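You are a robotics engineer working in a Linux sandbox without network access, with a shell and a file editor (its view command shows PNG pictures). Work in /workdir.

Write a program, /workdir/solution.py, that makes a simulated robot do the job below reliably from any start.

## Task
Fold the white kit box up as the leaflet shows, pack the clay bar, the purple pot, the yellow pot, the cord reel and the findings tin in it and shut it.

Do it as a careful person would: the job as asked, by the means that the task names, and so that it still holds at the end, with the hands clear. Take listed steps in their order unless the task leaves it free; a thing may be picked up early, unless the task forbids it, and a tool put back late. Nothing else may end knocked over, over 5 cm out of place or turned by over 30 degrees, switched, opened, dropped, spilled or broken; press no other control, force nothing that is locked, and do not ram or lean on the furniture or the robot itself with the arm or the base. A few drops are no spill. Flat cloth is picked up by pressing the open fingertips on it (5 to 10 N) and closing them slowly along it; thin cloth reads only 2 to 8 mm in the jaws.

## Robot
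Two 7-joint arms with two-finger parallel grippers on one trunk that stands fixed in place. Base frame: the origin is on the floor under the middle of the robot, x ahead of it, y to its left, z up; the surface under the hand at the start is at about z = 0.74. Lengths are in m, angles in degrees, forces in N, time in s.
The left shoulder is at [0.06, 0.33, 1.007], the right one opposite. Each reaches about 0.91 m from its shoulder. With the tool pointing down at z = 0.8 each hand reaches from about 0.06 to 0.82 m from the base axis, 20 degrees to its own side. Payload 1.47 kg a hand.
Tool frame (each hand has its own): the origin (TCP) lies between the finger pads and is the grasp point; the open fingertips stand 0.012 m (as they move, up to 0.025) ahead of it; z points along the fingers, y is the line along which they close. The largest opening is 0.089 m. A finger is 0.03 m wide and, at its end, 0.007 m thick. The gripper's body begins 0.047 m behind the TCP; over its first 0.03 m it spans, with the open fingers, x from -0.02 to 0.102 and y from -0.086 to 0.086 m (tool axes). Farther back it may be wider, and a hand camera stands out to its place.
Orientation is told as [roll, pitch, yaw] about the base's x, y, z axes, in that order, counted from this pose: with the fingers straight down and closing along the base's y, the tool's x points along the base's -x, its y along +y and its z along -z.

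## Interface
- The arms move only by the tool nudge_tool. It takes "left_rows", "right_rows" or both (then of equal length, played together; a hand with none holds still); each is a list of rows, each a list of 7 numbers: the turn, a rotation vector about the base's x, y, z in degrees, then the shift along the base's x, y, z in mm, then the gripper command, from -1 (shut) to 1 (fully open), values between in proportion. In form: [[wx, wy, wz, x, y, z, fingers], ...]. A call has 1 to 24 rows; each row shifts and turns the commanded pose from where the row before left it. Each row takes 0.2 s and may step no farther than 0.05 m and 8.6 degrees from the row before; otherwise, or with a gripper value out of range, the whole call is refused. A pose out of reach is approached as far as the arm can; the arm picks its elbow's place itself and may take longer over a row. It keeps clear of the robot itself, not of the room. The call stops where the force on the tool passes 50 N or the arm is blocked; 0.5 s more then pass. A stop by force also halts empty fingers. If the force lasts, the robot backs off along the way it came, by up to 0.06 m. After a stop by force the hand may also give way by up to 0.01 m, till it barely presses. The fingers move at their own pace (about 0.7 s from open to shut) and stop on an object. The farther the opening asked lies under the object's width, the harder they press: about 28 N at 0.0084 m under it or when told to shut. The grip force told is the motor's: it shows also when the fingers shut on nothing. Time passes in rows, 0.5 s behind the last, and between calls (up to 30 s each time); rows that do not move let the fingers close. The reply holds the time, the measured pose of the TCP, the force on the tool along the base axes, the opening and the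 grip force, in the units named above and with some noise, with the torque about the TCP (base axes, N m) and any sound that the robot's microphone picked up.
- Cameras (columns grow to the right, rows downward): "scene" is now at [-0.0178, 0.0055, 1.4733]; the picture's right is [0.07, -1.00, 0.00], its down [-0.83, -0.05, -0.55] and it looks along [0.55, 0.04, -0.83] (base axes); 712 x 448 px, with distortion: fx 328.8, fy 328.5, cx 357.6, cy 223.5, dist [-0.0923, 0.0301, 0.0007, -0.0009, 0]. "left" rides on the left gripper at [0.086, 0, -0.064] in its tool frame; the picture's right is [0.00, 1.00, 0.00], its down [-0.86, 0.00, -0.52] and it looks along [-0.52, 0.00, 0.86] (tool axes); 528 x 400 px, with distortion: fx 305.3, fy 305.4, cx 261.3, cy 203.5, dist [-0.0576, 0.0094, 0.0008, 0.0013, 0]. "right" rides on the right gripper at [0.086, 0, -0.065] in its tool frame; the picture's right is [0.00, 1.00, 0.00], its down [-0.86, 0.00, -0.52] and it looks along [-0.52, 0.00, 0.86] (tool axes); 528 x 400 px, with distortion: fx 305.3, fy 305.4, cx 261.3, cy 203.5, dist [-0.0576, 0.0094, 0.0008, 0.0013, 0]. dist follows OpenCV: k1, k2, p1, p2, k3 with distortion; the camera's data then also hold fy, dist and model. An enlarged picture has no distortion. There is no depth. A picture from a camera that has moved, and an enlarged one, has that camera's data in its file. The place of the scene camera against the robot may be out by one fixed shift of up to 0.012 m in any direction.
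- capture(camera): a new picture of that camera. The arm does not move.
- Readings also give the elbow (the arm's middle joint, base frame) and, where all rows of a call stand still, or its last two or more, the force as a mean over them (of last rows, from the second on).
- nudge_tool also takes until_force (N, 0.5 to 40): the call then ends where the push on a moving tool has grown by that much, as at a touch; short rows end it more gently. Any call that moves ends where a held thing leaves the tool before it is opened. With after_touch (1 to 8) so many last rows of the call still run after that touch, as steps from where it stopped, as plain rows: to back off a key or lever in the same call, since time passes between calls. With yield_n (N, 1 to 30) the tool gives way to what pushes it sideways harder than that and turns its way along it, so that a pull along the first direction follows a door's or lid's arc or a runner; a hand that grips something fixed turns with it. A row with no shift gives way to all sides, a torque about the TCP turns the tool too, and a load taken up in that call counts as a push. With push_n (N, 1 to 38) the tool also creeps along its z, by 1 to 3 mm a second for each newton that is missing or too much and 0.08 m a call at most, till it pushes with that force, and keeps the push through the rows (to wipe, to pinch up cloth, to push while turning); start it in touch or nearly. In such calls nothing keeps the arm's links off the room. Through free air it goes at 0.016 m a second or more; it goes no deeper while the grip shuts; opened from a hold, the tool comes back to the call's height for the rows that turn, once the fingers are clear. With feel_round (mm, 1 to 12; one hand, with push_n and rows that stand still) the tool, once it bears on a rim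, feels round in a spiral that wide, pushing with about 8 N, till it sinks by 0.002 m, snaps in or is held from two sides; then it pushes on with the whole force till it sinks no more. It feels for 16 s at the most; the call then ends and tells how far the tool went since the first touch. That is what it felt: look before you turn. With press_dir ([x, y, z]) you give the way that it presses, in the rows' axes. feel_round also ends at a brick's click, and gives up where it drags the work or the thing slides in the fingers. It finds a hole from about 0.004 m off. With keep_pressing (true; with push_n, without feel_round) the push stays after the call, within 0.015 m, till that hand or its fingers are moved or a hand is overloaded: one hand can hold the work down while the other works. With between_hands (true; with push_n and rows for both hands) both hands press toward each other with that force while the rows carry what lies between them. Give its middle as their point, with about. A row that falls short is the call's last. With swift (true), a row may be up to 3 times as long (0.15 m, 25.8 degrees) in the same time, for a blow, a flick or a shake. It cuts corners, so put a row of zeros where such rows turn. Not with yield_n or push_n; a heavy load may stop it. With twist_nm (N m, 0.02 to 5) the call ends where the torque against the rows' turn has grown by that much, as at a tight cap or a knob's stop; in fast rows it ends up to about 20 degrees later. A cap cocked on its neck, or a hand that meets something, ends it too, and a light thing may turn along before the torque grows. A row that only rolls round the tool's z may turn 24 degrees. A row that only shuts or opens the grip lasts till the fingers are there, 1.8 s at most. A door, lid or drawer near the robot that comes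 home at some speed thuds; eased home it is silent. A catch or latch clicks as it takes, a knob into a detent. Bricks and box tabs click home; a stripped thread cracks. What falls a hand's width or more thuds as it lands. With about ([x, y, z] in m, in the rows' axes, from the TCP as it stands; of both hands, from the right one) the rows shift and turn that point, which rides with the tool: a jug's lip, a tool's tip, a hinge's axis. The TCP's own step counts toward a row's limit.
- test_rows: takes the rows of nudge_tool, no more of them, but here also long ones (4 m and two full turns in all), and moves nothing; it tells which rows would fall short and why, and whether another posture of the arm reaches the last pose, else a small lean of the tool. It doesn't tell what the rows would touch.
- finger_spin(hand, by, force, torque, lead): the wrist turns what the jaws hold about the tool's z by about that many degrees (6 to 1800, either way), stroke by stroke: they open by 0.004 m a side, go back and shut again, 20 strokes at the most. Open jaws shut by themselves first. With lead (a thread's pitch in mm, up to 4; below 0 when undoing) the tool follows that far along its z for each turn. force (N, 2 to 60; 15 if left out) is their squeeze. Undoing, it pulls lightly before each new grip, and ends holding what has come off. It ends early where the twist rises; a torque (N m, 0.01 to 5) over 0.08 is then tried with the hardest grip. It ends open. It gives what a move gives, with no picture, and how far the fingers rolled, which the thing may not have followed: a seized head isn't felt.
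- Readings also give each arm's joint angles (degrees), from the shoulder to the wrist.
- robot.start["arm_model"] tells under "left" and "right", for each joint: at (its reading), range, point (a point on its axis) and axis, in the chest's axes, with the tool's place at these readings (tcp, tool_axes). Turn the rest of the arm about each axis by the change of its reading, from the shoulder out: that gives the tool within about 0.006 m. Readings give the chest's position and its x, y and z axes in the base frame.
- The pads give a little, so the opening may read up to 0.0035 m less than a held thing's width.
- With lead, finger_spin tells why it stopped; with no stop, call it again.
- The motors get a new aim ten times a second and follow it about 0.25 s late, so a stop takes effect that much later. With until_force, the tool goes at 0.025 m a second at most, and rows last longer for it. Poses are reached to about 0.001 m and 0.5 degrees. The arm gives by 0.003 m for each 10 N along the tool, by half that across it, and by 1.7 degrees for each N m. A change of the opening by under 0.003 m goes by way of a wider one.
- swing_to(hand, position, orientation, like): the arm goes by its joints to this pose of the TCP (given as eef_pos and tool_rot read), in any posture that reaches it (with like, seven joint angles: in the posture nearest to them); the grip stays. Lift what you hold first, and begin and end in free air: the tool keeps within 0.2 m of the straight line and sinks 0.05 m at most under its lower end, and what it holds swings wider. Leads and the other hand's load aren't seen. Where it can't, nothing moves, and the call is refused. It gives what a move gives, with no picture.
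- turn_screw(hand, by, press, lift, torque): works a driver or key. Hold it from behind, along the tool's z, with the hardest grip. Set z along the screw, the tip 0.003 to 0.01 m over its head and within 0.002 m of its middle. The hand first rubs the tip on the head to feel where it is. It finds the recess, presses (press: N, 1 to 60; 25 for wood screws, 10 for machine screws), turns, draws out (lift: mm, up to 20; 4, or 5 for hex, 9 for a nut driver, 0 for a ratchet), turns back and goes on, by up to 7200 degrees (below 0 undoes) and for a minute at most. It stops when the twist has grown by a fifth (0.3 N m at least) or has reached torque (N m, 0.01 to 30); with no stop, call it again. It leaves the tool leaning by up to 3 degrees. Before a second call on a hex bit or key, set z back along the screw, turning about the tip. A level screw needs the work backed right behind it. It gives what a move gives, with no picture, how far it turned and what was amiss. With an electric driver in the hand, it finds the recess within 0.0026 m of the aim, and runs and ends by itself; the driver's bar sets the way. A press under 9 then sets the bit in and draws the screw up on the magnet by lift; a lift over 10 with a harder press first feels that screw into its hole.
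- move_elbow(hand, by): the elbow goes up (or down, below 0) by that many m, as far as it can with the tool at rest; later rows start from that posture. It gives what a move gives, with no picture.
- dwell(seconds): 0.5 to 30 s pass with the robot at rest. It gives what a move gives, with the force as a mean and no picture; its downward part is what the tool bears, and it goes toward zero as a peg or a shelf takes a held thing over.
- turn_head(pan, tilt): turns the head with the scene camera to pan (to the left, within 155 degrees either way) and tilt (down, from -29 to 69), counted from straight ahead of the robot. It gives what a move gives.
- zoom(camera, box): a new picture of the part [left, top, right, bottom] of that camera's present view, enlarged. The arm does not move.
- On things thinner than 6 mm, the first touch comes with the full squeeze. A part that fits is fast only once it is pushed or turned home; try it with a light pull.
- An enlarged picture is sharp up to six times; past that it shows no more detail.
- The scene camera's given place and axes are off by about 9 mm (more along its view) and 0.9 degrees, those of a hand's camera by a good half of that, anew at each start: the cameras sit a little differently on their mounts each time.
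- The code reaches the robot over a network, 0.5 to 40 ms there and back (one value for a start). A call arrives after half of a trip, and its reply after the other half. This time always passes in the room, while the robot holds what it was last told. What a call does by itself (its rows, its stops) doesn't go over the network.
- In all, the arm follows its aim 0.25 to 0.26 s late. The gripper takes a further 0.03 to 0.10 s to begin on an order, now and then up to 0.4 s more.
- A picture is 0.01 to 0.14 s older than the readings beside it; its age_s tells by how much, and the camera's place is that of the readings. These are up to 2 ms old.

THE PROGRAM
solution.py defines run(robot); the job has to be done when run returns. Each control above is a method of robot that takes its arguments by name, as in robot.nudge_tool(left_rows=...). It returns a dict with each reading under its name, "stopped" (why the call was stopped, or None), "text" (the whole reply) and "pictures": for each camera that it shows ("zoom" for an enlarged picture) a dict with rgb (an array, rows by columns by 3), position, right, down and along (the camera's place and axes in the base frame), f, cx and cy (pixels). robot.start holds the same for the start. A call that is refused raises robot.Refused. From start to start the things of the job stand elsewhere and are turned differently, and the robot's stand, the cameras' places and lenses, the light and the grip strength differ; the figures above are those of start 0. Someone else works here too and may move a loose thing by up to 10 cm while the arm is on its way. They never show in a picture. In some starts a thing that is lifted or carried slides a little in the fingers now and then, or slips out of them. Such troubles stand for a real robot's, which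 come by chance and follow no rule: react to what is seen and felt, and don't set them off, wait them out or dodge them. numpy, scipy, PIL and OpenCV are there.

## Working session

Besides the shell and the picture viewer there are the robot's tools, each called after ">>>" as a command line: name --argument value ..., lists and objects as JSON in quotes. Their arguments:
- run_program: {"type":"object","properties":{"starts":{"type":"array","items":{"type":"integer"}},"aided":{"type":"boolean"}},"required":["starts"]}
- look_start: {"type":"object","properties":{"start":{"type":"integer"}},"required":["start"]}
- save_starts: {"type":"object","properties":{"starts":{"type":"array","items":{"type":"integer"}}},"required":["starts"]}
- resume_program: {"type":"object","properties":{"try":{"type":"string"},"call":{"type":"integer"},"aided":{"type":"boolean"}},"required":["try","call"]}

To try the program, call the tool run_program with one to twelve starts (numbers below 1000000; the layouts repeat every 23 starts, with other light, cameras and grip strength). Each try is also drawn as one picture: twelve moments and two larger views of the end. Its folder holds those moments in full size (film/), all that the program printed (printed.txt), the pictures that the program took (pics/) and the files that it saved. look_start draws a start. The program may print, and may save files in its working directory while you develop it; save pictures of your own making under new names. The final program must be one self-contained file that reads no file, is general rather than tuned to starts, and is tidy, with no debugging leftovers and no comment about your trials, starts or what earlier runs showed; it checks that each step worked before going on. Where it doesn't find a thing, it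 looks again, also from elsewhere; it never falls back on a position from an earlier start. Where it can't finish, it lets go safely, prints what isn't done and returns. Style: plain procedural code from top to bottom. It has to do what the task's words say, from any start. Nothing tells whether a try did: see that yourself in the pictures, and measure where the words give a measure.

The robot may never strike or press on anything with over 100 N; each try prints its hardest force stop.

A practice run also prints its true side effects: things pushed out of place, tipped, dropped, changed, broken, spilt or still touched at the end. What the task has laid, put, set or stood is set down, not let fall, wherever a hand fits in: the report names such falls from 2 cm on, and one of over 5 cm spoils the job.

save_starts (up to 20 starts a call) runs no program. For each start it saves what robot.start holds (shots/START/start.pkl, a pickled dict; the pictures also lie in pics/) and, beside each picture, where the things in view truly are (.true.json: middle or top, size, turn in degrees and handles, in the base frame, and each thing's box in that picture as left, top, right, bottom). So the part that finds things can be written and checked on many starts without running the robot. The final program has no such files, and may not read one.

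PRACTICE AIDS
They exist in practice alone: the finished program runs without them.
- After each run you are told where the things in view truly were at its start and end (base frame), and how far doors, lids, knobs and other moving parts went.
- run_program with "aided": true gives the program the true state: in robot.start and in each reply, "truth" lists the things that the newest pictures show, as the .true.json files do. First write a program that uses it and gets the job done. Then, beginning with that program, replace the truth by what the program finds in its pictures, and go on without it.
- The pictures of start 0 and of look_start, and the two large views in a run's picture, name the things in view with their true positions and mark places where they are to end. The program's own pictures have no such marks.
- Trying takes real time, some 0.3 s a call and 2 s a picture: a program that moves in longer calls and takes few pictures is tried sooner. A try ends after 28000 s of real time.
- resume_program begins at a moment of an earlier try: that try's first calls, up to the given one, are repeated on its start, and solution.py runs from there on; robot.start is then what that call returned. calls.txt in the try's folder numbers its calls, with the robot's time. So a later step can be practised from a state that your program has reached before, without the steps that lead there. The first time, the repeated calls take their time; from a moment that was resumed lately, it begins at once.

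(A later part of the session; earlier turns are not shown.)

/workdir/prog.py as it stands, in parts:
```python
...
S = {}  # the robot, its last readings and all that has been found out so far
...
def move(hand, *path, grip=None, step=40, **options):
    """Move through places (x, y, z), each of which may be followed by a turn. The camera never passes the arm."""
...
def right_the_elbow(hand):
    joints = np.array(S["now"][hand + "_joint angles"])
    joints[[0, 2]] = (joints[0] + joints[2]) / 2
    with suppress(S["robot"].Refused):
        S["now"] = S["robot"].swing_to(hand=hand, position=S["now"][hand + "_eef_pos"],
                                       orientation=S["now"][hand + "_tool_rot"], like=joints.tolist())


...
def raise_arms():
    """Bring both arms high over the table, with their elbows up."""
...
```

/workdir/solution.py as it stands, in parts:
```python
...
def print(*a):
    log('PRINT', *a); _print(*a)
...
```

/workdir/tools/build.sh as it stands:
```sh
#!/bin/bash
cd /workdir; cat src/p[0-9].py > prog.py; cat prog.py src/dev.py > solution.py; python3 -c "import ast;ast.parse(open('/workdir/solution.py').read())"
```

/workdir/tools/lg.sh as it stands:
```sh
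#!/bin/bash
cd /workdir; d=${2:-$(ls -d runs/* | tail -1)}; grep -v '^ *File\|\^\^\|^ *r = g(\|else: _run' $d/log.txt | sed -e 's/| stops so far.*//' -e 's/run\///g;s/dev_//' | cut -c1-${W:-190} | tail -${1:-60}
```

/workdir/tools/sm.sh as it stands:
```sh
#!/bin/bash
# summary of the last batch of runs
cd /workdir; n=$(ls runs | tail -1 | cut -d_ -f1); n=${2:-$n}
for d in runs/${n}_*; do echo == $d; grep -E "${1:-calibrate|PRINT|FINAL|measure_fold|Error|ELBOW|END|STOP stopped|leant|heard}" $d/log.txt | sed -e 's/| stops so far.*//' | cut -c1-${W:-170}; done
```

>>> run_program --starts '[7,20,12]' --aided true

```text
start 7: the program ran to its end; ended at 811 s after 383 calls; force stops 0; side effects: none; picture: runs/079_start7/film.png
truly, at the start (base frame, m): white kit box middle [0.479, 0.027, 0.741], turned -80.0 degrees; clay bar middle [0.555, -0.164, 0.751], turned 59.0 degrees; white kit box inside top [0.481, 0.027, 0.743], turned -80.0 degrees; purple pot middle [0.856, -0.303, 0.752], turned -173.0 degrees; yellow pot middle [0.828, -0.188, 0.752], turned -142.0 degrees; cord reel middle [0.73, -0.075, 0.752], turned 83.0 degrees; findings tin middle [0.318, -0.145, 0.75], turned 167.0 degrees; leaflet middle [0.573, -0.344, 0.873], turned 179.0 degrees; white kit box left front ear middle [0.357, 0.12, 0.741], turned to 0.0 degrees (shut 90.0, open 0.0); white kit box left side middle [0.458, 0.139, 0.741], turned to 0.0 degrees (shut 90.0, open 0.0); white kit box front wall middle [0.379, 0.009, 0.741], turned to -0.0 degrees (shut 90.0, open 0.0); white kit box wall top middle [0.352, 0.004, 0.741], turned to -0.0 degrees (shut 90.0, open 0.0); white kit box right front ear middle [0.399, -0.103, 0.741], turned to -0.0 degrees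 (shut 90.0, open 0.0); white kit box inner wall middle [0.325, -0.001, 0.741], turned to -0.0 degrees (shut 90.0, open 0.0); white kit box right side middle [0.499, -0.085, 0.741], turned to 0.0 degrees (shut 90.0, open 0.0); white kit box left back ear middle [0.557, 0.157, 0.741], turned to 0.0 degrees (shut 90.0, open 0.0)
truly, at the end (base frame, m): white kit box middle [0.395, 0.015, 0.741], turned -78.0 degrees; clay bar middle [0.446, 0.022, 0.754], turned 102.0 degrees; white kit box inside top [0.396, 0.015, 0.743], turned -78.0 degrees; purple pot middle [0.399, 0.051, 0.755], turned -159.0 degrees; yellow pot middle [0.735, -0.166, 0.752], turned -140.0 degrees; cord reel middle [0.73, -0.075, 0.752], turned 83.0 degrees; findings tin middle [0.318, -0.145, 0.75], turned 167.0 degrees; white kit box right side middle [0.414, -0.073, 0.766], turned to 89.0 degrees (shut 90.0, open 0.0); white kit box right lid wing middle [0.582, -0.031, 0.821], turned to 90.5 degrees (shut 90.0, open 0.0); white kit box right back ear middle [0.481, -0.03, 0.766], turned to 85.8 degrees (shut 90.0, open 0.0); white kit box wall top middle [0.323, -0.001, 0.791], turned to 87.2 degrees (shut 90.0, open 0.0); white kit box inner wall middle [0.326, 0.0, 0.767], turned to 92.0 degrees (shut 90.0, open 0.0); white kit box lid middle [0.571, 0.053, 0.803], turned to -0.8 degrees (shut 90.0, open 0.0); white kit box back wall middle [0.49, 0.035, 0.754], turned to 31.0 degrees (shut 90.0, open 0.0); white kit box front wall middle [0.319, -0.002, 0.766], turned to 89.4 degrees (shut 90.0, open 0.0); white kit box lid flap middle [0.628, 0.065, 0.859], turned to 70.2 degrees (shut 90.0, open 0.0)
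truly, parts that move: white kit box left front ear turns from 90 (shut) to 0 (open) degrees: 0 at the start, 0 to 163.6 on the way, 89.6 at the end; white kit box left side turns from 90 (shut) to 0 (open) degrees: 0 at the start, 0 to 127.7 on the way, 89 at the end; white kit box front wall turns from 90 (shut) to 0 (open) degrees: -0 at the start, -0 to 90.6 on the way, 89.4 at the end; white kit box wall top turns from 90 (shut) to 0 (open) degrees: -0 at the start, -0 to 89.1 on the way, 87.2 at the end; white kit box right front ear turns from 90 (shut) to 0 (open) degrees: -0 at the start, -0 to 159.1 on the way, 89.6 at the end; white kit box inner wall turns from 90 (shut) to 0 (open) degrees: -0 at the start, -0 to 110.5 on the way, 92 at the end; white kit box right side turns from 90 (shut) to 0 (open) degrees: 0 at the start, 0 to 125.9 on the way, 89 at the end; white kit box left back ear turns from 90 (shut) to 0 (open) degrees: 0 at the start, 0 to 162.5 on the way, 87.4 at the end
Trouble in pack: a place was out of reach
Trouble in pack: stopped in row 7 (right hand): the arm was blocked (forearm on something outside); the commanded pose is now the measured one
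Trouble in pack: stopped in row 3 (right hand): the arm was blocked (forearm on something outside); the commanded pose is now the measured one
Trouble in pack: stopped in row 3 (right hand): the arm was blocked (forearm on something outside); the commanded pose is now the measured one
Trouble in pack: stopped in row 3 (right hand): the arm was blocked (forearm on something outside); the commanded pose is now the measured one
Trouble in back_off: stopped in row 3 (right hand): the arm was blocked (forearm on something outside); the commanded pose is now the measured one
Trouble in back_off: stopped in row 4 (right hand): the arm was blocked (forearm on something outside); the commanded pose is now the measured one
Trouble in back_off: stopped in row 4 (right hand): the arm was blocked (forearm on something outside); the commanded pose is now the measured one
Trouble in back_off: stopped in row 4 (right hand): the arm was blocked (forearm on something outside); the commanded pose is now the measured one
Trouble in back_off: stopped in row 4 (right hand): the arm was blocked (forearm on something outside); the commanded pose is now the measured one
Not done: pack the purple pot, pack the yellow pot, pack the cord reel, pack the findings tin, shut the lid.

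start 20: the program ran to its end; ended at 785 s after 367 calls; force stops 0; side effects: none; picture: runs/079_start20/film.png
truly, at the start (base frame, m): white kit box middle [0.512, 0.057, 0.741], turned -77.0 degrees; clay bar middle [0.681, -0.177, 0.751], turned -111.0 degrees; white kit box inside top [0.513, 0.058, 0.743], turned -77.0 degrees; purple pot middle [0.758, -0.172, 0.752], turned 161.0 degrees; yellow pot middle [0.857, -0.264, 0.752], turned -93.0 degrees; cord reel middle [0.453, -0.164, 0.752], turned 90.0 degrees; findings tin middle [0.325, -0.259, 0.75], turned -70.0 degrees; white kit box left side middle [0.486, 0.168, 0.741], turned to 0.0 degrees (shut 90.0, open 0.0); white kit box left front ear middle [0.386, 0.144, 0.741], turned to -0.0 degrees (shut 90.0, open 0.0); white kit box front wall middle [0.413, 0.034, 0.741], turned to -0.0 degrees (shut 90.0, open 0.0); white kit box wall top middle [0.386, 0.028, 0.741], turned to -0.0 degrees (shut 90.0, open 0.0); white kit box inner wall middle [0.359, 0.022, 0.741], turned to -0.0 degrees (shut 90.0, open 0.0); leaflet middle [0.6, -0.347, 0.873], turned -180.0 degrees; white kit box left back ear middle [0.584, 0.191, 0.741], turned to 0.0 degrees (shut 90.0, open 0.0); white kit box back wall middle [0.61, 0.08, 0.741], turned to -0.0 degrees (shut 90.0, open 0.0); white kit box right side middle [0.538, -0.053, 0.741], turned to 0.0 degrees (shut 90.0, open 0.0)
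truly, at the end (base frame, m): white kit box middle [0.405, 0.038, 0.741], turned -83.0 degrees; clay bar middle [0.455, 0.044, 0.754], turned -83.0 degrees; white kit box inside top [0.406, 0.038, 0.743], turned -83.0 degrees; purple pot middle [0.41, 0.074, 0.755], turned 161.0 degrees; yellow pot middle [0.417, 0.004, 0.755], turned -96.0 degrees; cord reel middle [0.453, -0.164, 0.752], turned 90.0 degrees; findings tin middle [0.325, -0.259, 0.75], turned -70.0 degrees; leaflet middle [0.6, -0.347, 0.873], turned -180.0 degrees; white kit box left lid wing middle [0.562, 0.142, 0.826], turned to 93.3 degrees (shut 90.0, open 0.0); white kit box lid flap middle [0.634, 0.066, 0.868], turned to 70.3 degrees (shut 90.0, open 0.0); white kit box lid middle [0.58, 0.06, 0.809], turned to -0.5 degrees (shut 90.0, open 0.0); white kit box left back ear middle [0.471, 0.109, 0.766], turned to 86.8 degrees (shut 90.0, open 0.0); white kit box left side middle [0.394, 0.127, 0.766], turned to 89.0 degrees (shut 90.0, open 0.0); white kit box right lid wing middle [0.583, -0.025, 0.826], turned to 90.5 degrees (shut 90.0, open 0.0); white kit box right side middle [0.416, -0.05, 0.766], turned to 89.0 degrees (shut 90.0, open 0.0); white kit box back wall middle [0.501, 0.05, 0.755], turned to 34.2 degrees (shut 90.0, open 0.0)
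truly, parts that move: white kit box left side turns from 90 (shut) to 0 (open) degrees: 0 at the start, 0 to 125.6 on the way, 89 at the end; white kit box left front ear turns from 90 (shut) to 0 (open) degrees: -0 at the start, -0 to 162.1 on the way, 89.6 at the end; white kit box front wall turns from 90 (shut) to 0 (open) degrees: -0 at the start, -0 to 90.6 on the way, 89.4 at the end; white kit box wall top turns from 90 (shut) to 0 (open) degrees: -0 at the start, -0 to 89.3 on the way, 87.5 at the end; white kit box inner wall turns from 90 (shut) to 0 (open) degrees: -0 at the start, -0 to 110.7 on the way, 91.6 at the end; white kit box left back ear turns from 90 (shut) to 0 (open) degrees: 0 at the start, 0 to 162.3 on the way, 86.8 at the end; white kit box back wall turns from 90 (shut) to 0 (open) degrees: -0 at the start, -0.1 to 81.6 on the way, 34.2 at the end; white kit box right side turns from 90 (shut) to 0 (open) degrees: 0 at the start, 0 to 126.1 on the way, 89 at the end
Trouble in pack: stopped in row 8 (right hand): the arm was blocked (forearm on something outside); the commanded pose is now the measured one
Trouble in pack: stopped in row 4 (right hand): the arm was blocked (forearm on something outside); the commanded pose is now the measured one
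Trouble in pack: stopped in row 4 (right hand): the arm was blocked (forearm on something outside); the commanded pose is now the measured one
Trouble in pack: stopped in row 5 (right hand): the arm was blocked (forearm on something outside); the commanded pose is now the measured one
Trouble in pack: stopped in row 5 (right hand): the arm was blocked (forearm on something outside); the commanded pose is now the measured one
Trouble in back_off: stopped in row 8 (right hand): the arm was blocked (forearm on something outside); the commanded pose is now the measured one
Not done: pack the yellow pot, pack the cord reel, pack the findings tin, shut the lid.

start 12: the program ran to its end; ended at 983 s after 437 calls; force stops 0; side effects: none; picture: runs/079_start12/film.png
truly, at the start (base frame, m): white kit box middle [0.521, 0.164, 0.741], turned -45.0 degrees; clay bar middle [0.721, 0.064, 0.751], turned -132.0 degrees; white kit box inside top [0.522, 0.165, 0.743], turned -45.0 degrees; purple pot middle [0.836, 0.215, 0.752], turned -30.0 degrees; yellow pot middle [0.787, 0.11, 0.752], turned 72.0 degrees; cord reel middle [0.537, -0.142, 0.752], turned -89.0 degrees; findings tin middle [0.592, -0.03, 0.75], turned 28.0 degrees; white kit box left side middle [0.441, 0.245, 0.741], turned to 0.0 degrees (shut 90.0, open 0.0); white kit box left front ear middle [0.368, 0.173, 0.741], turned to -0.0 degrees (shut 90.0, open 0.0); white kit box front wall middle [0.449, 0.093, 0.741], turned to -0.0 degrees (shut 90.0, open 0.0); white kit box wall top middle [0.429, 0.073, 0.741], turned to -0.0 degrees (shut 90.0, open 0.0); white kit box left back ear middle [0.513, 0.315, 0.741], turned to 0.0 degrees (shut 90.0, open 0.0); white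 kit box inner wall middle [0.409, 0.054, 0.741], turned to 0.0 degrees (shut 90.0, open 0.0); white kit box back wall middle [0.593, 0.235, 0.741], turned to -0.0 degrees (shut 90.0, open 0.0); white kit box right front ear middle [0.527, 0.011, 0.741], turned to -0.0 degrees (shut 90.0, open 0.0); white kit box right side middle [0.601, 0.083, 0.741], turned to 0.0 degrees (shut 90.0, open 0.0)
truly, at the end (base frame, m): white kit box middle [0.38, 0.086, 0.741], turned -84.0 degrees; yellow pot middle [0.399, 0.052, 0.755], turned 94.0 degrees; white kit box left side middle [0.371, 0.175, 0.766], turned to 89.7 degrees (shut 90.0, open 0.0); white kit box left lid wing middle [0.376, 0.17, 0.768], turned to 94.2 degrees (shut 90.0, open 0.0); white kit box right side middle [0.389, -0.002, 0.766], turned to 89.7 degrees (shut 90.0, open 0.0); white kit box right lid wing middle [0.393, 0.003, 0.768], turned to 91.0 degrees (shut 90.0, open 0.0); white kit box right back ear middle [0.459, 0.033, 0.766], turned to 89.4 degrees (shut 90.0, open 0.0); white kit box left front ear middle [0.301, 0.138, 0.766], turned to 89.6 degrees (shut 90.0, open 0.0); white kit box left back ear middle [0.447, 0.155, 0.766], turned to 89.4 degrees (shut 90.0, open 0.0); white kit box right front ear middle [0.313, 0.019, 0.766], turned to 89.6 degrees (shut 90.0, open 0.0); white kit box wall top middle [0.307, 0.079, 0.791], turned to 86.5 degrees (shut 90.0, open 0.0); white kit box lid middle [0.387, 0.087, 0.787], turned to 95.0 degrees (shut 90.0, open 0.0); white kit box inner wall middle [0.31, 0.079, 0.767], turned to 92.6 degrees (shut 90.0, open 0.0); white kit box back wall middle [0.457, 0.094, 0.766], turned to 87.6 degrees (shut 90.0, open 0.0); white kit box lid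 flap middle [0.315, 0.08, 0.764], turned to 84.7 degrees (shut 90.0, open 0.0); white kit box front wall middle [0.303, 0.078, 0.766], turned to 89.4 degrees (shut 90.0, open 0.0)
truly, parts that move: white kit box left side turns from 90 (shut) to 0 (open) degrees: 0 at the start, 0 to 125.9 on the way, 89.7 at the end; white kit box left front ear turns from 90 (shut) to 0 (open) degrees: -0 at the start, -0 to 166.8 on the way, 89.6 at the end; white kit box front wall turns from 90 (shut) to 0 (open) degrees: -0 at the start, -0.1 to 90.6 on the way, 89.4 at the end; white kit box wall top turns from 90 (shut) to 0 (open) degrees: -0 at the start, -0 to 89 on the way, 86.5 at the end; white kit box left back ear turns from 90 (shut) to 0 (open) degrees: 0 at the start, 0 to 163.5 on the way, 89.4 at the end; white kit box inner wall turns from 90 (shut) to 0 (open) degrees: 0 at the start, 0 to 110.6 on the way, 92.6 at the end; white kit box back wall turns from 90 (shut) to 0 (open) degrees: -0 at the start, -0.5 to 90.5 on the way, 87.6 at the end; white kit box right front ear turns from 90 (shut) to 0 (open) degrees: -0 at the start, -0 to 159.5 on the way, 89.6 at the end
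The box is folded, packed and shut.
```

```bash
cd /workdir; W=210 tools/lg.sh 95 runs/079_start7 | grep -v 'spot\|fit_box' | head -75; ls runs/079_start7/film
```

```text
 see_thing clay bar err[0.4 -0.3 0.4]
 see_thing purple pot err[-0.5 -1.3 0. ]
 plan_grip purple pot gap-16 ('right', 348, 24, 39)
 plan_draw purple pot gap8 ('right', array([381.9, -408.6, 30. , 30. , -21. , 36.4]), array([33.5, 37.2, 0. ]))
328 [681] draw_out/cross_to/move: R[384.3 -407.9 49.3] f[0.3 -0.2 0.6] 
329 [685] draw_out/touch_down/shift: R[383.3 -407.6 28.5] f[0.4 -0.2 0.5] STOP touch
330 [686] make_room/draw_out/shift: R[384.2 -407.7 28.2] f[-0.6 0.3 5. ] 
331 [689] make_room/draw_out/shift: R[406.3 -383.9 28.5] f[-0.9 -2.3 5.7] | right hand out of reach, approached as far as the arm can: row 12 (row 12: the arm is stretched; short by 0.0 m and 0.0 degrees) | the
PRINT Trouble in pack: a place was out of reach
332 [691] recover/back_off/shift: R[404.9 -382.5 143.8] f[-0.1 -0.1 -0.1] 
333 [693] recover/back_off/shift: L[163. 257.3 339.8] f[0.7 -0.6 0.4] 
334 [697] park/cross_to/move: R[34.7 -331. 342. ] f[-0.7 0.1 0.1] 
 measure_fold back 32 fit0.20 true None
 see_thing clay bar err[0.3 -0.3 0.4]
 see_thing purple pot err[-0.3 -1.3 0. ]
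 plan_grip purple pot gap1 ('right', 324, 36, 39)
 plan_draw purple pot gap17 ('right', array([404.5, -385. , 30. , 42. , -28.1, 31.2]), array([-11.5, 109.4, 0. ]))
338 [710] draw_out/cross_to/move: R[404.1 -384.2 50. ] f[-0.1 0.4 0.8] 
339 [714] draw_out/touch_down/shift: R[405.9 -383.5 28.4] f[-0. 0.8 0.9] STOP touch
340 [715] make_room/draw_out/shift: R[407.5 -384.1 28.6] f[-1.9 0.1 5.1] 
341 [719] make_room/draw_out/shift: R[394.6 -274.2 20.7] f[0.4 0. 0.2] 
342 [720] make_room/draw_out/shift: R[394.1 -275.1 63.8] f[-0.7 -1.1 0.1] 
343 [724] park/cross_to/move: R[36.1 -330.8 342.2] f[0.2 -0.2 0.1] 
 see_thing clay bar err[0.4 -0.3 0.4]
 see_thing purple pot err[-1.3 -1.1 0. ]
 plan_grip purple pot gap17 ('right', 336, 30, 39)
 plan_grip purple pot gap17 ('right', 336, 30, 39)
346 [733] pick_up/cross_to/move: R[405.9 -321.5 61.7] f[-0.8 -0.4 -0.1] w55 
347 [734] pack/pick_up/pause: R[405.7 -321.6 61.6] f[-1.4 0.5 1.6] w55 
 see_thing purple pot err[0.3 0.1 0. ]
349 [735] pack/pick_up/move: R[406.1 -319.5 46.1] f[0.5 -0. -0.1] w55 
350 [737] pack/pick_up/shift: R[405. -319.1 14.8] f[-0.1 -0.1 -0.4] w55 
351 [739] pack/pick_up/shift: R[406.1 -319.6 12.7] f[-0.1 0.1 0.8] w38 
352 [740] pack/pick_up/shift: R[406.7 -318.8 33.2] f[0.3 0.8 -0.3] w38 
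353 [746] set_down/cross_to/move: R[64.2 -136.3 73.5] f[0.6 -0.7 -0.8] w38 
354 [748] set_down/cross_to/move: R[9.7 34.9 53.7] f[-0.9 0.6 -0.2] w38 
355 [753] pack/set_down/shift: R[10.6 36.4 15.4] f[-0.5 0. -0.3] w38 STOP touch
356 [754] pack/set_down/shift: R[15.8 34.9 15.6] f[0.9 0.5 -0.1] w38 
357 [754] pack/set_down/shift: R[15.2 35. 16.6] f[-1.2 0.2 -0.2] w48 
358 [756] pack/set_down/shift: R[15.5 35.8 75.8] f[-0.5 0.5 0.5] w48 
359 [759] park/cross_to/move: R[22.3 -72. 154. ] f[-0.3 0.5 0.4] w48 ELBOW-385 J[104.5, -18.3, -63.5] STOP stopped in row 7 (right hand): the arm was blocked (forearm on something outside); the commanded pose i
PRINT Trouble in pack: stopped in row 7 (right hand): the arm was blocked (forearm on something outside); the commanded pose is now the measured one
360 [761] recover/back_off/shift: L[162.8 256.3 339.9] f[-0.6 0. -0.8] 
361 [763] recover/back_off/shift: R[22.4 -72.1 154. ] f[-0.7 -0. 0.2] w48 ELBOW-385 J[104.6, -18.3, -63.5] 
362 [765] park/cross_to/move: R[22.9 -78.3 158.9] f[-0.1 0.1 -0.7] w48 ELBOW-386 J[99.5, -17.8, -59.2] STOP stopped in row 3 (right hand): the arm was blocked (forearm on something outside); the commanded pose 
PRINT Trouble in pack: stopped in row 3 (right hand): the arm was blocked (forearm on something outside); the commanded pose is now the measured one
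363 [768] recover/back_off/shift: L[162.7 255.9 340. ] f[-0.3 0.2 1.6] 
364 [770] recover/back_off/shift: R[22.9 -78.2 159. ] f[-0.2 -0.1 0. ] w48 ELBOW-386 J[99.5, -17.8, -59.2] 
365 [772] park/cross_to/move: R[22.5 -82.9 163.2] f[0.7 -0.6 -0.1] w48 ELBOW-380 J[93.5, -16.9, -53.9] STOP stopped in row 3 (right hand): the arm was blocked (forearm on something outside); the commanded pose 
PRINT Trouble in pack: stopped in row 3 (right hand): the arm was blocked (forearm on something outside); the commanded pose is now the measured one
366 [774] recover/back_off/shift: L[162.6 256. 340. ] f[-0.5 -0.1 0.8] 
367 [776] recover/back_off/shift: R[22.4 -82.9 163. ] f[-0.5 0.2 0.3] w48 ELBOW-380 J[93.5, -16.9, -53.9] 
368 [779] park/cross_to/move: R[22.8 -91.2 169.3] f[0.5 -0. -0.2] w48 ELBOW-382 J[86.8, -16.6, -48.2] STOP stopped in row 3 (right hand): the arm was blocked (forearm on something outside); the commanded pose i
PRINT Trouble in pack: stopped in row 3 (right hand): the arm was blocked (forearm on something outside); the commanded pose is now the measured one
>> back_off at call 368
369 [781] attempt/back_off/shift: L[162.6 255.9 340. ] f[0.3 -0.4 -0.2] 
370 [783] attempt/back_off/shift: R[22.9 -91.1 169.3] f[-0.3 0.5 -0.1] w48 ELBOW-382 J[86.8, -16.6, -48.2] 
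371 [785] park/cross_to/move: R[23.3 -100.2 174.7] f[1. -0.4 -0.7] w48 ELBOW-383 J[80.0, -16.3, -42.6] STOP stopped in row 3 (right hand): the arm was blocked (forearm on something outside); the commanded pose 
PRINT Trouble in back_off: stopped in row 3 (right hand): the arm was blocked (forearm on something outside); the commanded pose is now the measured one
372 [787] recover/back_off/shift: L[162.6 256. 340. ] f[0.3 -1. -0.4] 
373 [790] recover/back_off/shift: R[23.2 -100. 174.8] f[-0.4 0.2 -0.7] w48 ELBOW-383 J[80.1, -16.3, -42.6] 
374 [792] park/cross_to/move: R[24.2 -100.4 183.3] f[-0.4 -0.3 0. ] w48 ELBOW-376 J[80.4, -15.9, -42.4] STOP stopped in row 4 (right hand): the arm was blocked (forearm on something outside); the commanded pose
PRINT Trouble in back_off: stopped in row 4 (right hand): the arm was blocked (forearm on something outside); the commanded pose is now the measured one
375 [794] recover/back_off/shift: L[162.6 256.1 340. ] f[-0.6 1.1 -0.1] 
376 [796] recover/back_off/shift: R[24.3 -100.4 183.4] f[-0.1 1. 0.3] w48 ELBOW-376 J[80.4, -16.0, -42.4] 
377 [799] park/cross_to/move: R[27.7 -101.2 193.2] f[-0.2 0.5 0.4] w48 ELBOW-376 J[80.3, -16.0, -42.3] STOP stopped in row 4 (right hand): the arm was blocked (forearm on something outside); the commanded pose 
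PRINT Trouble in back_off: stopped in row 4 (right hand): the arm was blocked (forearm on something outside); the commanded pose is now the measured one
378 [801] recover/back_off/shift: L[162.6 256. 340. ] f[0. -0.3 -0.9] 
379 [803] recover/back_off/shift: R[27.5 -101.3 193.1] f[0.4 0.2 0.8] w48 ELBOW-376 J[80.3, -16.0, -42.3] 
380 [805] park/cross_to/move: R[30.5 -102.7 203. ] f[-0.1 -0.3 0.4] w48 ELBOW-376 J[80.1, -15.9, -42.1] STOP stopped in row 4 (right hand): the arm was blocked (forearm on something outside); the commanded pose
PRINT Trouble in back_off: stopped in row 4 (right hand): the arm was blocked (forearm on something outside); the commanded pose is now the measured one
381 [808] recover/back_off/shift: L[162.6 256. 340. ] f[0. 0.6 0.2] 
382 [810] recover/back_off/shift: R[30.5 -102.7 203.1] f[-0.8 -0.4 -0.2] w48 ELBOW-378 J[80.1, -16.0, -42.1] 
383 [811] park/cross_to/move: R[31.9 -118.2 212.2] f[-0.6 0.4 0.1] w48 ELBOW-387 J[79.0, -17.8, -42.6] STOP stopped in row 4 (right hand): the arm was blocked (forearm on something outside); the commanded pose 
PRINT Trouble in back_off: stopped in row 4 (right hand): the arm was blocked (forearm on something outside); the commanded pose is now the measured one
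00_0s.png
01_31s.png
02_77s.png
03_92s.png
04_129s.png
05_193s.png
06_302s.png
07_399s.png
08_526s.png
09_618s.png
10_724s.png
11_811s.png
```

View /workdir/runs/079_start7/film.png

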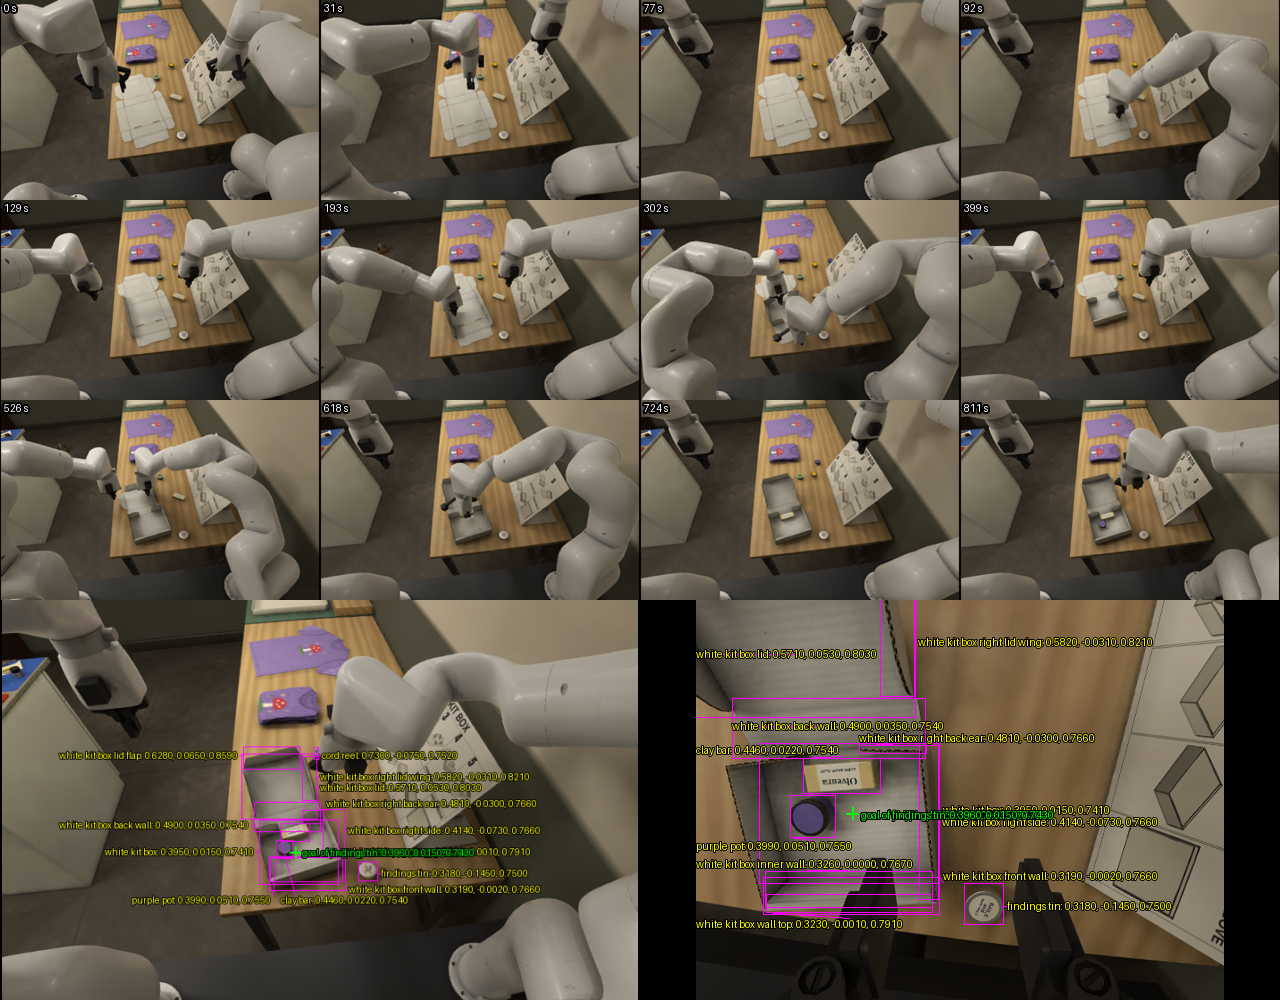

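```bash
cd /workdir && W=200 tools/lg.sh 75 runs/079_start20 | grep -v 'spot\|fit_box\|see_thing' | head -48; W=150 tools/sm.sh 'ELBOW|PRINT|END|lid_gap|best_pose|measure_fold flap' | sed -n '/start12/,/start20/p'; grep -n "move_elbow" -r *.py src* | head -3; head -c 600 runs/079_start7/calls.txt
```

```text
 plan_grip yellow pot gap-16 ('right', 348, 30, 39)
 plan_draw yellow pot gap17 ('right', array([412.2, -354.7, 30. , 54. , -24.3, 17.6]), array([-11.5, 109.4, 0. ]))
324 [686] draw_out/cross_to/move: R[414.4 -353.2 50.8] f[0.4 0.3 -0.2] 
325 [690] draw_out/touch_down/shift: R[412.5 -353.5 27.5] f[-1.8 -0.6 0.8] STOP touch
326 [692] make_room/draw_out/shift: R[412.8 -354. 27.5] f[-0.9 -0.5 5. ] 
327 [696] make_room/draw_out/shift: R[400.2 -243.7 18.6] f[0.2 -1.1 0.2] 
328 [697] make_room/draw_out/shift: R[400. -243.7 62.6] f[-0.4 -0.1 -0.6] 
329 [701] park/cross_to/move: R[53.8 -347.4 341.2] f[0.9 0.7 -0.1] 
 plan_grip yellow pot gap13 ('right', 0, 24, 39)
 plan_grip yellow pot gap13 ('right', 0, 24, 39)
332 [710] pick_up/cross_to/move: R[415.1 -298.2 62.4] f[0.3 0.4 0.4] w55 
333 [711] pack/pick_up/pause: R[415.4 -298.3 62.5] f[-0.9 0.8 -0.9] w55 
335 [712] pack/pick_up/move: R[418.3 -296.6 43.1] f[0.1 -0.6 0.9] w55 
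336 [715] pack/pick_up/shift: R[418.6 -297.5 13.1] f[0.5 -0.3 0.9] w55 
337 [716] pack/pick_up/shift: R[419.4 -297.6 9.7] f[0.2 -0.6 0.3] w38 
338 [717] pack/pick_up/shift: R[419.2 -298.8 30.1] f[-0.4 -0.5 -0.4] w38 
339 [723] set_down/cross_to/move: R[36.5 -72.2 73.5] f[-0.3 0.2 -0.4] w38 
340 [724] set_down/cross_to/move: R[11.5 -35.4 52.9] f[0.4 -0.2 -0.1] w38 
341 [728] pack/set_down/shift: R[10.7 -35.6 12.6] f[-0.4 0.7 0.4] w38 STOP touch
342 [729] pack/set_down/shift: R[16.6 -35.5 12.8] f[0. 0.2 -0.4] w38 
343 [730] pack/set_down/shift: R[16.1 -35.3 13.8] f[0.6 -0.2 0.3] w48 
344 [732] pack/set_down/shift: R[15.8 -35.3 75.4] f[-0.7 -0. 0.6] w48 
345 [735] park/cross_to/move: R[29.9 -156.1 174. ] f[-0.6 -0.4 -1.1] w48 ELBOW-375 J[74.5, -15.1, -42.1] STOP stopped in row 8 (right hand): the arm was blocked (forearm on something outside); the com
PRINT Trouble in pack: stopped in row 8 (right hand): the arm was blocked (forearm on something outside); the commanded pose is now the measured one
346 [737] recover/back_off/shift: L[126.9 248.7 342.3] f[0.5 0. -0.5] 
347 [740] recover/back_off/shift: R[30.1 -155.9 174.1] f[-1.1 0. -0.3] w48 ELBOW-375 J[74.6, -15.0, -42.1] 
348 [741] park/cross_to/move: R[32. -166.9 183.5] f[-0.1 -0.1 0.3] w48 ELBOW-383 J[73.8, -16.5, -42.4] STOP stopped in row 4 (right hand): the arm was blocked (forearm on something outside); the comma
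PRINT Trouble in pack: stopped in row 4 (right hand): the arm was blocked (forearm on something outside); the commanded pose is now the measured one
349 [743] recover/back_off/shift: L[127.3 248.9 342. ] f[-0.4 0.3 -0.3] | the right forearm leant on something, up to 15 N
350 [745] recover/back_off/shift: R[32.1 -166.8 183.7] f[0.3 -0.1 0.5] w48 ELBOW-383 J[73.8, -16.5, -42.4] | the right forearm leant on something, up to 15 N
351 [748] park/cross_to/move: R[30.9 -159.9 188.2] f[-0.5 -0.2 -0.1] w48 ELBOW-377 J[74.3, -15.0, -41.3] STOP stopped in row 4 (right hand): the arm was blocked (forearm on something outside); the com
PRINT Trouble in pack: stopped in row 4 (right hand): the arm was blocked (forearm on something outside); the commanded pose is now the measured one
352 [750] recover/back_off/shift: L[127.1 248.5 342.3] f[-0.1 0. 0. ] 
353 [752] recover/back_off/shift: R[30.9 -159.8 188.2] f[0.1 0.2 -1.1] w48 ELBOW-377 J[74.3, -15.0, -41.3] 
354 [755] park/cross_to/move: R[31.4 -181.3 207.1] f[0.8 0.2 -1. ] w48 ELBOW-377 J[67.0, -15.4, -36.2] STOP stopped in row 5 (right hand): the arm was blocked (forearm on something outside); the comma
PRINT Trouble in pack: stopped in row 5 (right hand): the arm was blocked (forearm on something outside); the commanded pose is now the measured one
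355 [757] recover/back_off/shift: L[127.4 248.7 342.2] f[-0.5 0.3 0.8] 
356 [759] recover/back_off/shift: R[31.3 -180.9 207.3] f[-0.7 -0.4 -0.3] w48 ELBOW-377 J[67.0, -15.4, -36.2] 
357 [762] park/cross_to/move: R[33.4 -204.2 227.6] f[-0.3 0.4 0.4] w48 ELBOW-375 J[59.5, -15.6, -31.5] STOP stopped in row 5 (right hand): the arm was blocked (forearm on something outside); the comma
PRINT Trouble in pack: stopped in row 5 (right hand): the arm was blocked (forearm on something outside); the commanded pose is now the measured one
>> back_off at call 357
358 [764] attempt/back_off/shift: L[127.4 249. 342. ] f[-0.2 0.2 -1. ] 
359 [766] attempt/back_off/shift: R[33.5 -204.3 227.6] f[-0.5 0.6 0.8] w48 ELBOW-375 J[59.5, -15.6, -31.5] 
360 [769] park/cross_to/move: R[44.6 -274.1 283.6] f[-0.9 0.7 0.3] w48 ELBOW-372 J[49.2, -14.5, -30.8] STOP stopped in row 8 (right hand): the arm was blocked (forearm on something outside); the comma
PRINT Trouble in back_off: stopped in row 8 (right hand): the arm was blocked (forearm on something outside); the commanded pose is now the measured one
361 [772] recover/back_off/shift: L[127.4 248.8 342. ] f[-0.4 1.3 0.2] 
362 [774] recover/back_off/shift: R[44.7 -274.2 283.8] f[0.3 0.1 -0.5] w48 ELBOW-372 J[49.3, -14.5, -30.8] 
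363 [777] park/cross_to/move: R[54.3 -348. 339.9] f[0.4 0.8 -0.1] w48 ELBOW-358 J[45.1, -9.1, -37.3] 
== runs/079_start12
 best_pose [524.8 164.6 45. ] -> [484.8 164.6 17. ] stuck []
 best_pose [497.3 167.9 15.6] -> [367.3 87.9 3.6] stuck []
 measure_fold flap 70 fit0.14 true None
 lid_gap 0
PRINT The box is folded, packed and shut.
END real 1740 elbow -346.1
== runs/079_start20
1 1.2 s nudge_tool
2 2.5 s nudge_tool
3 6.1 s swing_to
4 10.1 s swing_to
5 11.1 s turn_head
6 11.1 s capture
7 13.6 s turn_head
8 17.1 s nudge_tool
9 17.2 s capture
10 17.2 s zoom
11 21.0 s nudge_tool
12 22.0 s dwell
13 22.0 s capture
14 24.4 s nudge_tool
15 25.4 s dwell
16 25.4 s capture
17 30.9 s nudge_tool
18 32.0 s nudge_tool
19 33.0 s dwell
20 33.0 s capture
21 34.2 s swing_to
22 37.7 s nudge_tool
23 40.7 s nudge_tool
24 44.2 s nudge_tool
25 48.0 s nudge_tool
26 49.0 s dwell
27 49.0 s capture
28 51.4 s nudge_tool
29 52.4 s dwell
30 52.4 s capture
31 57.8 s nudge_tool
32 58.9 s nudge_tool
```

```bash
cd /workdir && tools/build.sh && cat prog.py > solution.py && cat >> solution.py <<'EOF'

import pickle
def run(robot):
    S.update(robot=robot, now=robot.start, table=740.0, box=np.zeros(3), grip={"left": 1, "right": 1}, clicks=0)
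    rec=[]
    def note(t):
        n=S['now']; rec.append((t,n['right_eef_pos'],n['right_tool_rot'],n['right_joint angles'],n['right_elbow']))
    raise_arms()
    move('left',(450,400,370))
    global play
    _play=play
    def play(rows,**o):
        r=rows['right']
        for i in range(0,len(r),3):
            _play({'right':r[i:i+3]},**o); note('m')
    def el(by):
        a=np.array(S['now']['right_eef_pos'])
        try:
            S['now']=robot.move_elbow(hand='right',by=by); note(f'elbow{by}'); print(S['now']['text'].split('\n')[0][:200], (np.array(S['now']['right_eef_pos'])-a).round(4))
        except robot.Refused as e: print('refused',e)
    park_=(500,-300,340,0,0,0)
    note('start')
    for k in range(3):
        move('right',park_); note('park')
        move('right',(800,-200,200,-12,-29,6),(800,-200,130)); note('far')
        move('right',(600,-150,130),(420,-60,130,12,-29,-6),(410,50,130)); note('slot')
        if k==1: el(0.1)
        if k==2: move('right',(410,50,130,12,0,0)); note('upright')
        move('right',park_); note('park')
        if k==0: el(0.1); el(-0.01); el(0.1)
        right_the_elbow('right'); note('righted')
    pickle.dump((rec,robot.start['arm_model']),open('rec.pkl','wb'))
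    for r in rec: print(r[0],np.round(np.array(r[1])*1000),np.round(r[3]),np.round(np.array(r[4])*1000))
EOF
```

```text
(no output)
```

>>> run_program --starts '[12]' --aided true

```text
start 12: the program ran to its end; ended at 76 s after 56 calls; force stops 0; side effects: none; picture: runs/080_start12/film.png
truly, at the start (base frame, m): white kit box middle [0.521, 0.164, 0.741], turned -45.0 degrees; clay bar middle [0.721, 0.064, 0.751], turned -132.0 degrees; white kit box inside top [0.522, 0.165, 0.743], turned -45.0 degrees; purple pot middle [0.836, 0.215, 0.752], turned -30.0 degrees; yellow pot middle [0.787, 0.11, 0.752], turned 72.0 degrees; cord reel middle [0.537, -0.142, 0.752], turned -89.0 degrees; findings tin middle [0.592, -0.03, 0.75], turned 28.0 degrees; white kit box left side middle [0.441, 0.245, 0.741], turned to 0.0 degrees (shut 90.0, open 0.0); white kit box left front ear middle [0.368, 0.173, 0.741], turned to -0.0 degrees (shut 90.0, open 0.0); white kit box front wall middle [0.449, 0.093, 0.741], turned to -0.0 degrees (shut 90.0, open 0.0); white kit box wall top middle [0.429, 0.073, 0.741], turned to -0.0 degrees (shut 90.0, open 0.0); white kit box left back ear middle [0.513, 0.315, 0.741], turned to 0.0 degrees (shut 90.0, open 0.0); white kit box inner wall middle [0.409, 0.054, 0.741], turned to 0.0 degrees (shut 90.0, open 0.0); white kit box back wall middle [0.593, 0.235, 0.741], turned to -0.0 degrees (shut 90.0, open 0.0); white kit box right front ear middle [0.527, 0.011, 0.741], turned to -0.0 degrees (shut 90.0, open 0.0); white kit box right side middle [0.601, 0.083, 0.741], turned to 0.0 degrees (shut 90.0, open 0.0)
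truly, at the end (base frame, m): white kit box middle [0.521, 0.164, 0.741], turned -45.0 degrees; clay bar middle [0.721, 0.064, 0.751], turned -132.0 degrees; white kit box inside top [0.522, 0.165, 0.743], turned -45.0 degrees; purple pot middle [0.836, 0.215, 0.752], turned -30.0 degrees; yellow pot middle [0.787, 0.11, 0.752], turned 72.0 degrees; cord reel middle [0.537, -0.142, 0.752], turned -89.0 degrees; findings tin middle [0.592, -0.03, 0.75], turned 28.0 degrees; white kit box left back ear middle [0.513, 0.315, 0.741], turned to 0.0 degrees (shut 90.0, open 0.0); white kit box left lid wing middle [0.591, 0.378, 0.741], turned to 0.0 degrees (shut 90.0, open 0.0); white kit box left side middle [0.441, 0.245, 0.741], turned to 0.0 degrees (shut 90.0, open 0.0); white kit box back wall middle [0.593, 0.235, 0.741], turned to -0.0 degrees (shut 90.0, open 0.0)
truly, parts that move: white kit box left side turns from 90 (shut) to 0 (open) degrees: 0 at the start, 0 to 0 on the way, 0 at the end; white kit box left front ear turns from 90 (shut) to 0 (open) degrees: -0 at the start, -0 to -0 on the way, -0 at the end; white kit box front wall turns from 90 (shut) to 0 (open) degrees: -0 at the start, -0 to -0 on the way, -0 at the end; white kit box wall top turns from 90 (shut) to 0 (open) degrees: -0 at the start, -0 to -0 on the way, -0 at the end; white kit box left back ear turns from 90 (shut) to 0 (open) degrees: 0 at the start, 0 to 0 on the way, 0 at the end; white kit box inner wall turns from 90 (shut) to 0 (open) degrees: 0 at the start, 0 to 0 on the way, 0 at the end; white kit box back wall turns from 90 (shut) to 0 (open) degrees: -0 at the start, -0 to -0 on the way, -0 at the end; white kit box right front ear turns from 90 (shut) to 0 (open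) degrees: -0 at the start, -0 to -0 on the way, -0 at the end
 151. -49.  17.  70.] [  78. -322. 1303.]
m [396.  38. 862.] [ 48.   6.   2. 136. -46.  25.  78.] [ 114. -269. 1296.]
slot [396.  38. 862.] [ 48.   6.   2. 136. -46.  25.  78.] [ 114. -269. 1296.]
elbow0.1 [396.  37. 862.] [ 48.   5.   2. 136. -46.  25.  78.] [ 114. -269. 1296.]
m [425. -55. 927.] [ 43. -10.  -3. 140. -19.  34.  45.] [  61. -330. 1306.]
m [ 454. -148.  995.] [ 39. -17. -12. 133.  -9.  52.  27.] [  41. -359. 1304.]
m [ 483. -239. 1061.] [ 34. -14. -20. 117.  -5.  72.  14.] [  52. -358. 1303.]
m [ 502. -299. 1105.] [ 31.  -7. -25. 101.  -3.  85.   6.] [  83. -343. 1304.]
park [ 502. -299. 1105.] [ 31.  -7. -25. 101.  -3.  85.   6.] [  83. -343. 1304.]
righted [ 503. -299. 1105.] [  5.  -6.  -1. 101.  -0.  85.   4.] [  78. -329. 1305.]
m [ 500. -301. 1105.] [  5.  -7.  -1. 102.  -0.  85.   4.] [  79. -328. 1306.]
park [ 500. -301. 1105.] [  5.  -7.  -1. 102.  -0.  85.   4.] [  79. -328. 1306.]
m [ 593. -266. 1059.] [  7.   4.   2. 100.  -4.  67.  13.] [ 131. -321. 1300.]
m [ 691. -231. 1010.] [ 10.  18.   2.  92. -10.  52.  24.] [ 202. -306. 1268.]
m [ 787. -196.  961.] [ 14.  36.  -2.  77. -17.  41.  35.] [ 269. -277. 1212.]
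m [ 790. -188.  918.] [ 16.  39.  -4.  82. -19.  31.  39.] [ 278. -274. 1202.]
far [ 790. -188.  918.] [ 16.  39.  -4.  82. -19.  31.  39.] [ 278. -274. 1202.]
m [ 688. -178.  877.] [ 22.  25.  -7. 109. -28.  22.  52.] [ 221. -268. 1250.]
m [ 587. -157.  862.] [ 33.  13. -14. 128. -42.  18.  70.] [ 166. -276. 1278.]
m [ 496. -116.  864.] [ 37.   2. -11. 141. -47.  17.  69.] [ 117. -300. 1297.]
m [405. -75. 864.] [ 41.  -8.  -5. 152. -50.  17.  70.] [  73. -328. 1303.]
m [396.  36. 865.] [ 47.   5.   3. 136. -46.  26.  78.] [ 110. -269. 1295.]
slot [396.  36. 865.] [ 47.   5.   3. 136. -46.  26.  78.] [ 110. -269. 1295.]
m [406.  48. 886.] [ 41.  10.   8. 120.  -8.  45.  42.] [ 133. -257. 1287.]
m [409.  51. 892.] [ 40.  13.   8. 113.  -2.  53.  37.] [ 143. -248. 1279.]
upright [409.  51. 892.] [ 40.  13.   8. 113.  -2.  53.  37.] [ 143. -248. 1279.]
m [435. -44. 950.] [ 33.   1.   4. 118.  -0.  60.  29.] [ 107. -294. 1298.]
m [ 459. -139. 1007.] [ 27.  -6.  -1. 118.  -0.  69.  20.] [  76. -323. 1304.]
m [ 486. -237. 1065.] [ 21.  -8.  -8. 110.  -1.  79.  11.] [  71. -334. 1302.]
m [ 500. -300. 1104.] [ 17.  -7. -12. 102.  -2.  85.   5.] [  75. -339. 1305.]
park [ 500. -300. 1104.] [ 17.  -7. -12. 102.  -2.  85.   5.] [  75. -339. 1305.]
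righted [ 500. -300. 1104.] [  6.  -7.  -2. 102.  -0.  85.   4.] [  78. -330. 1304.]
```

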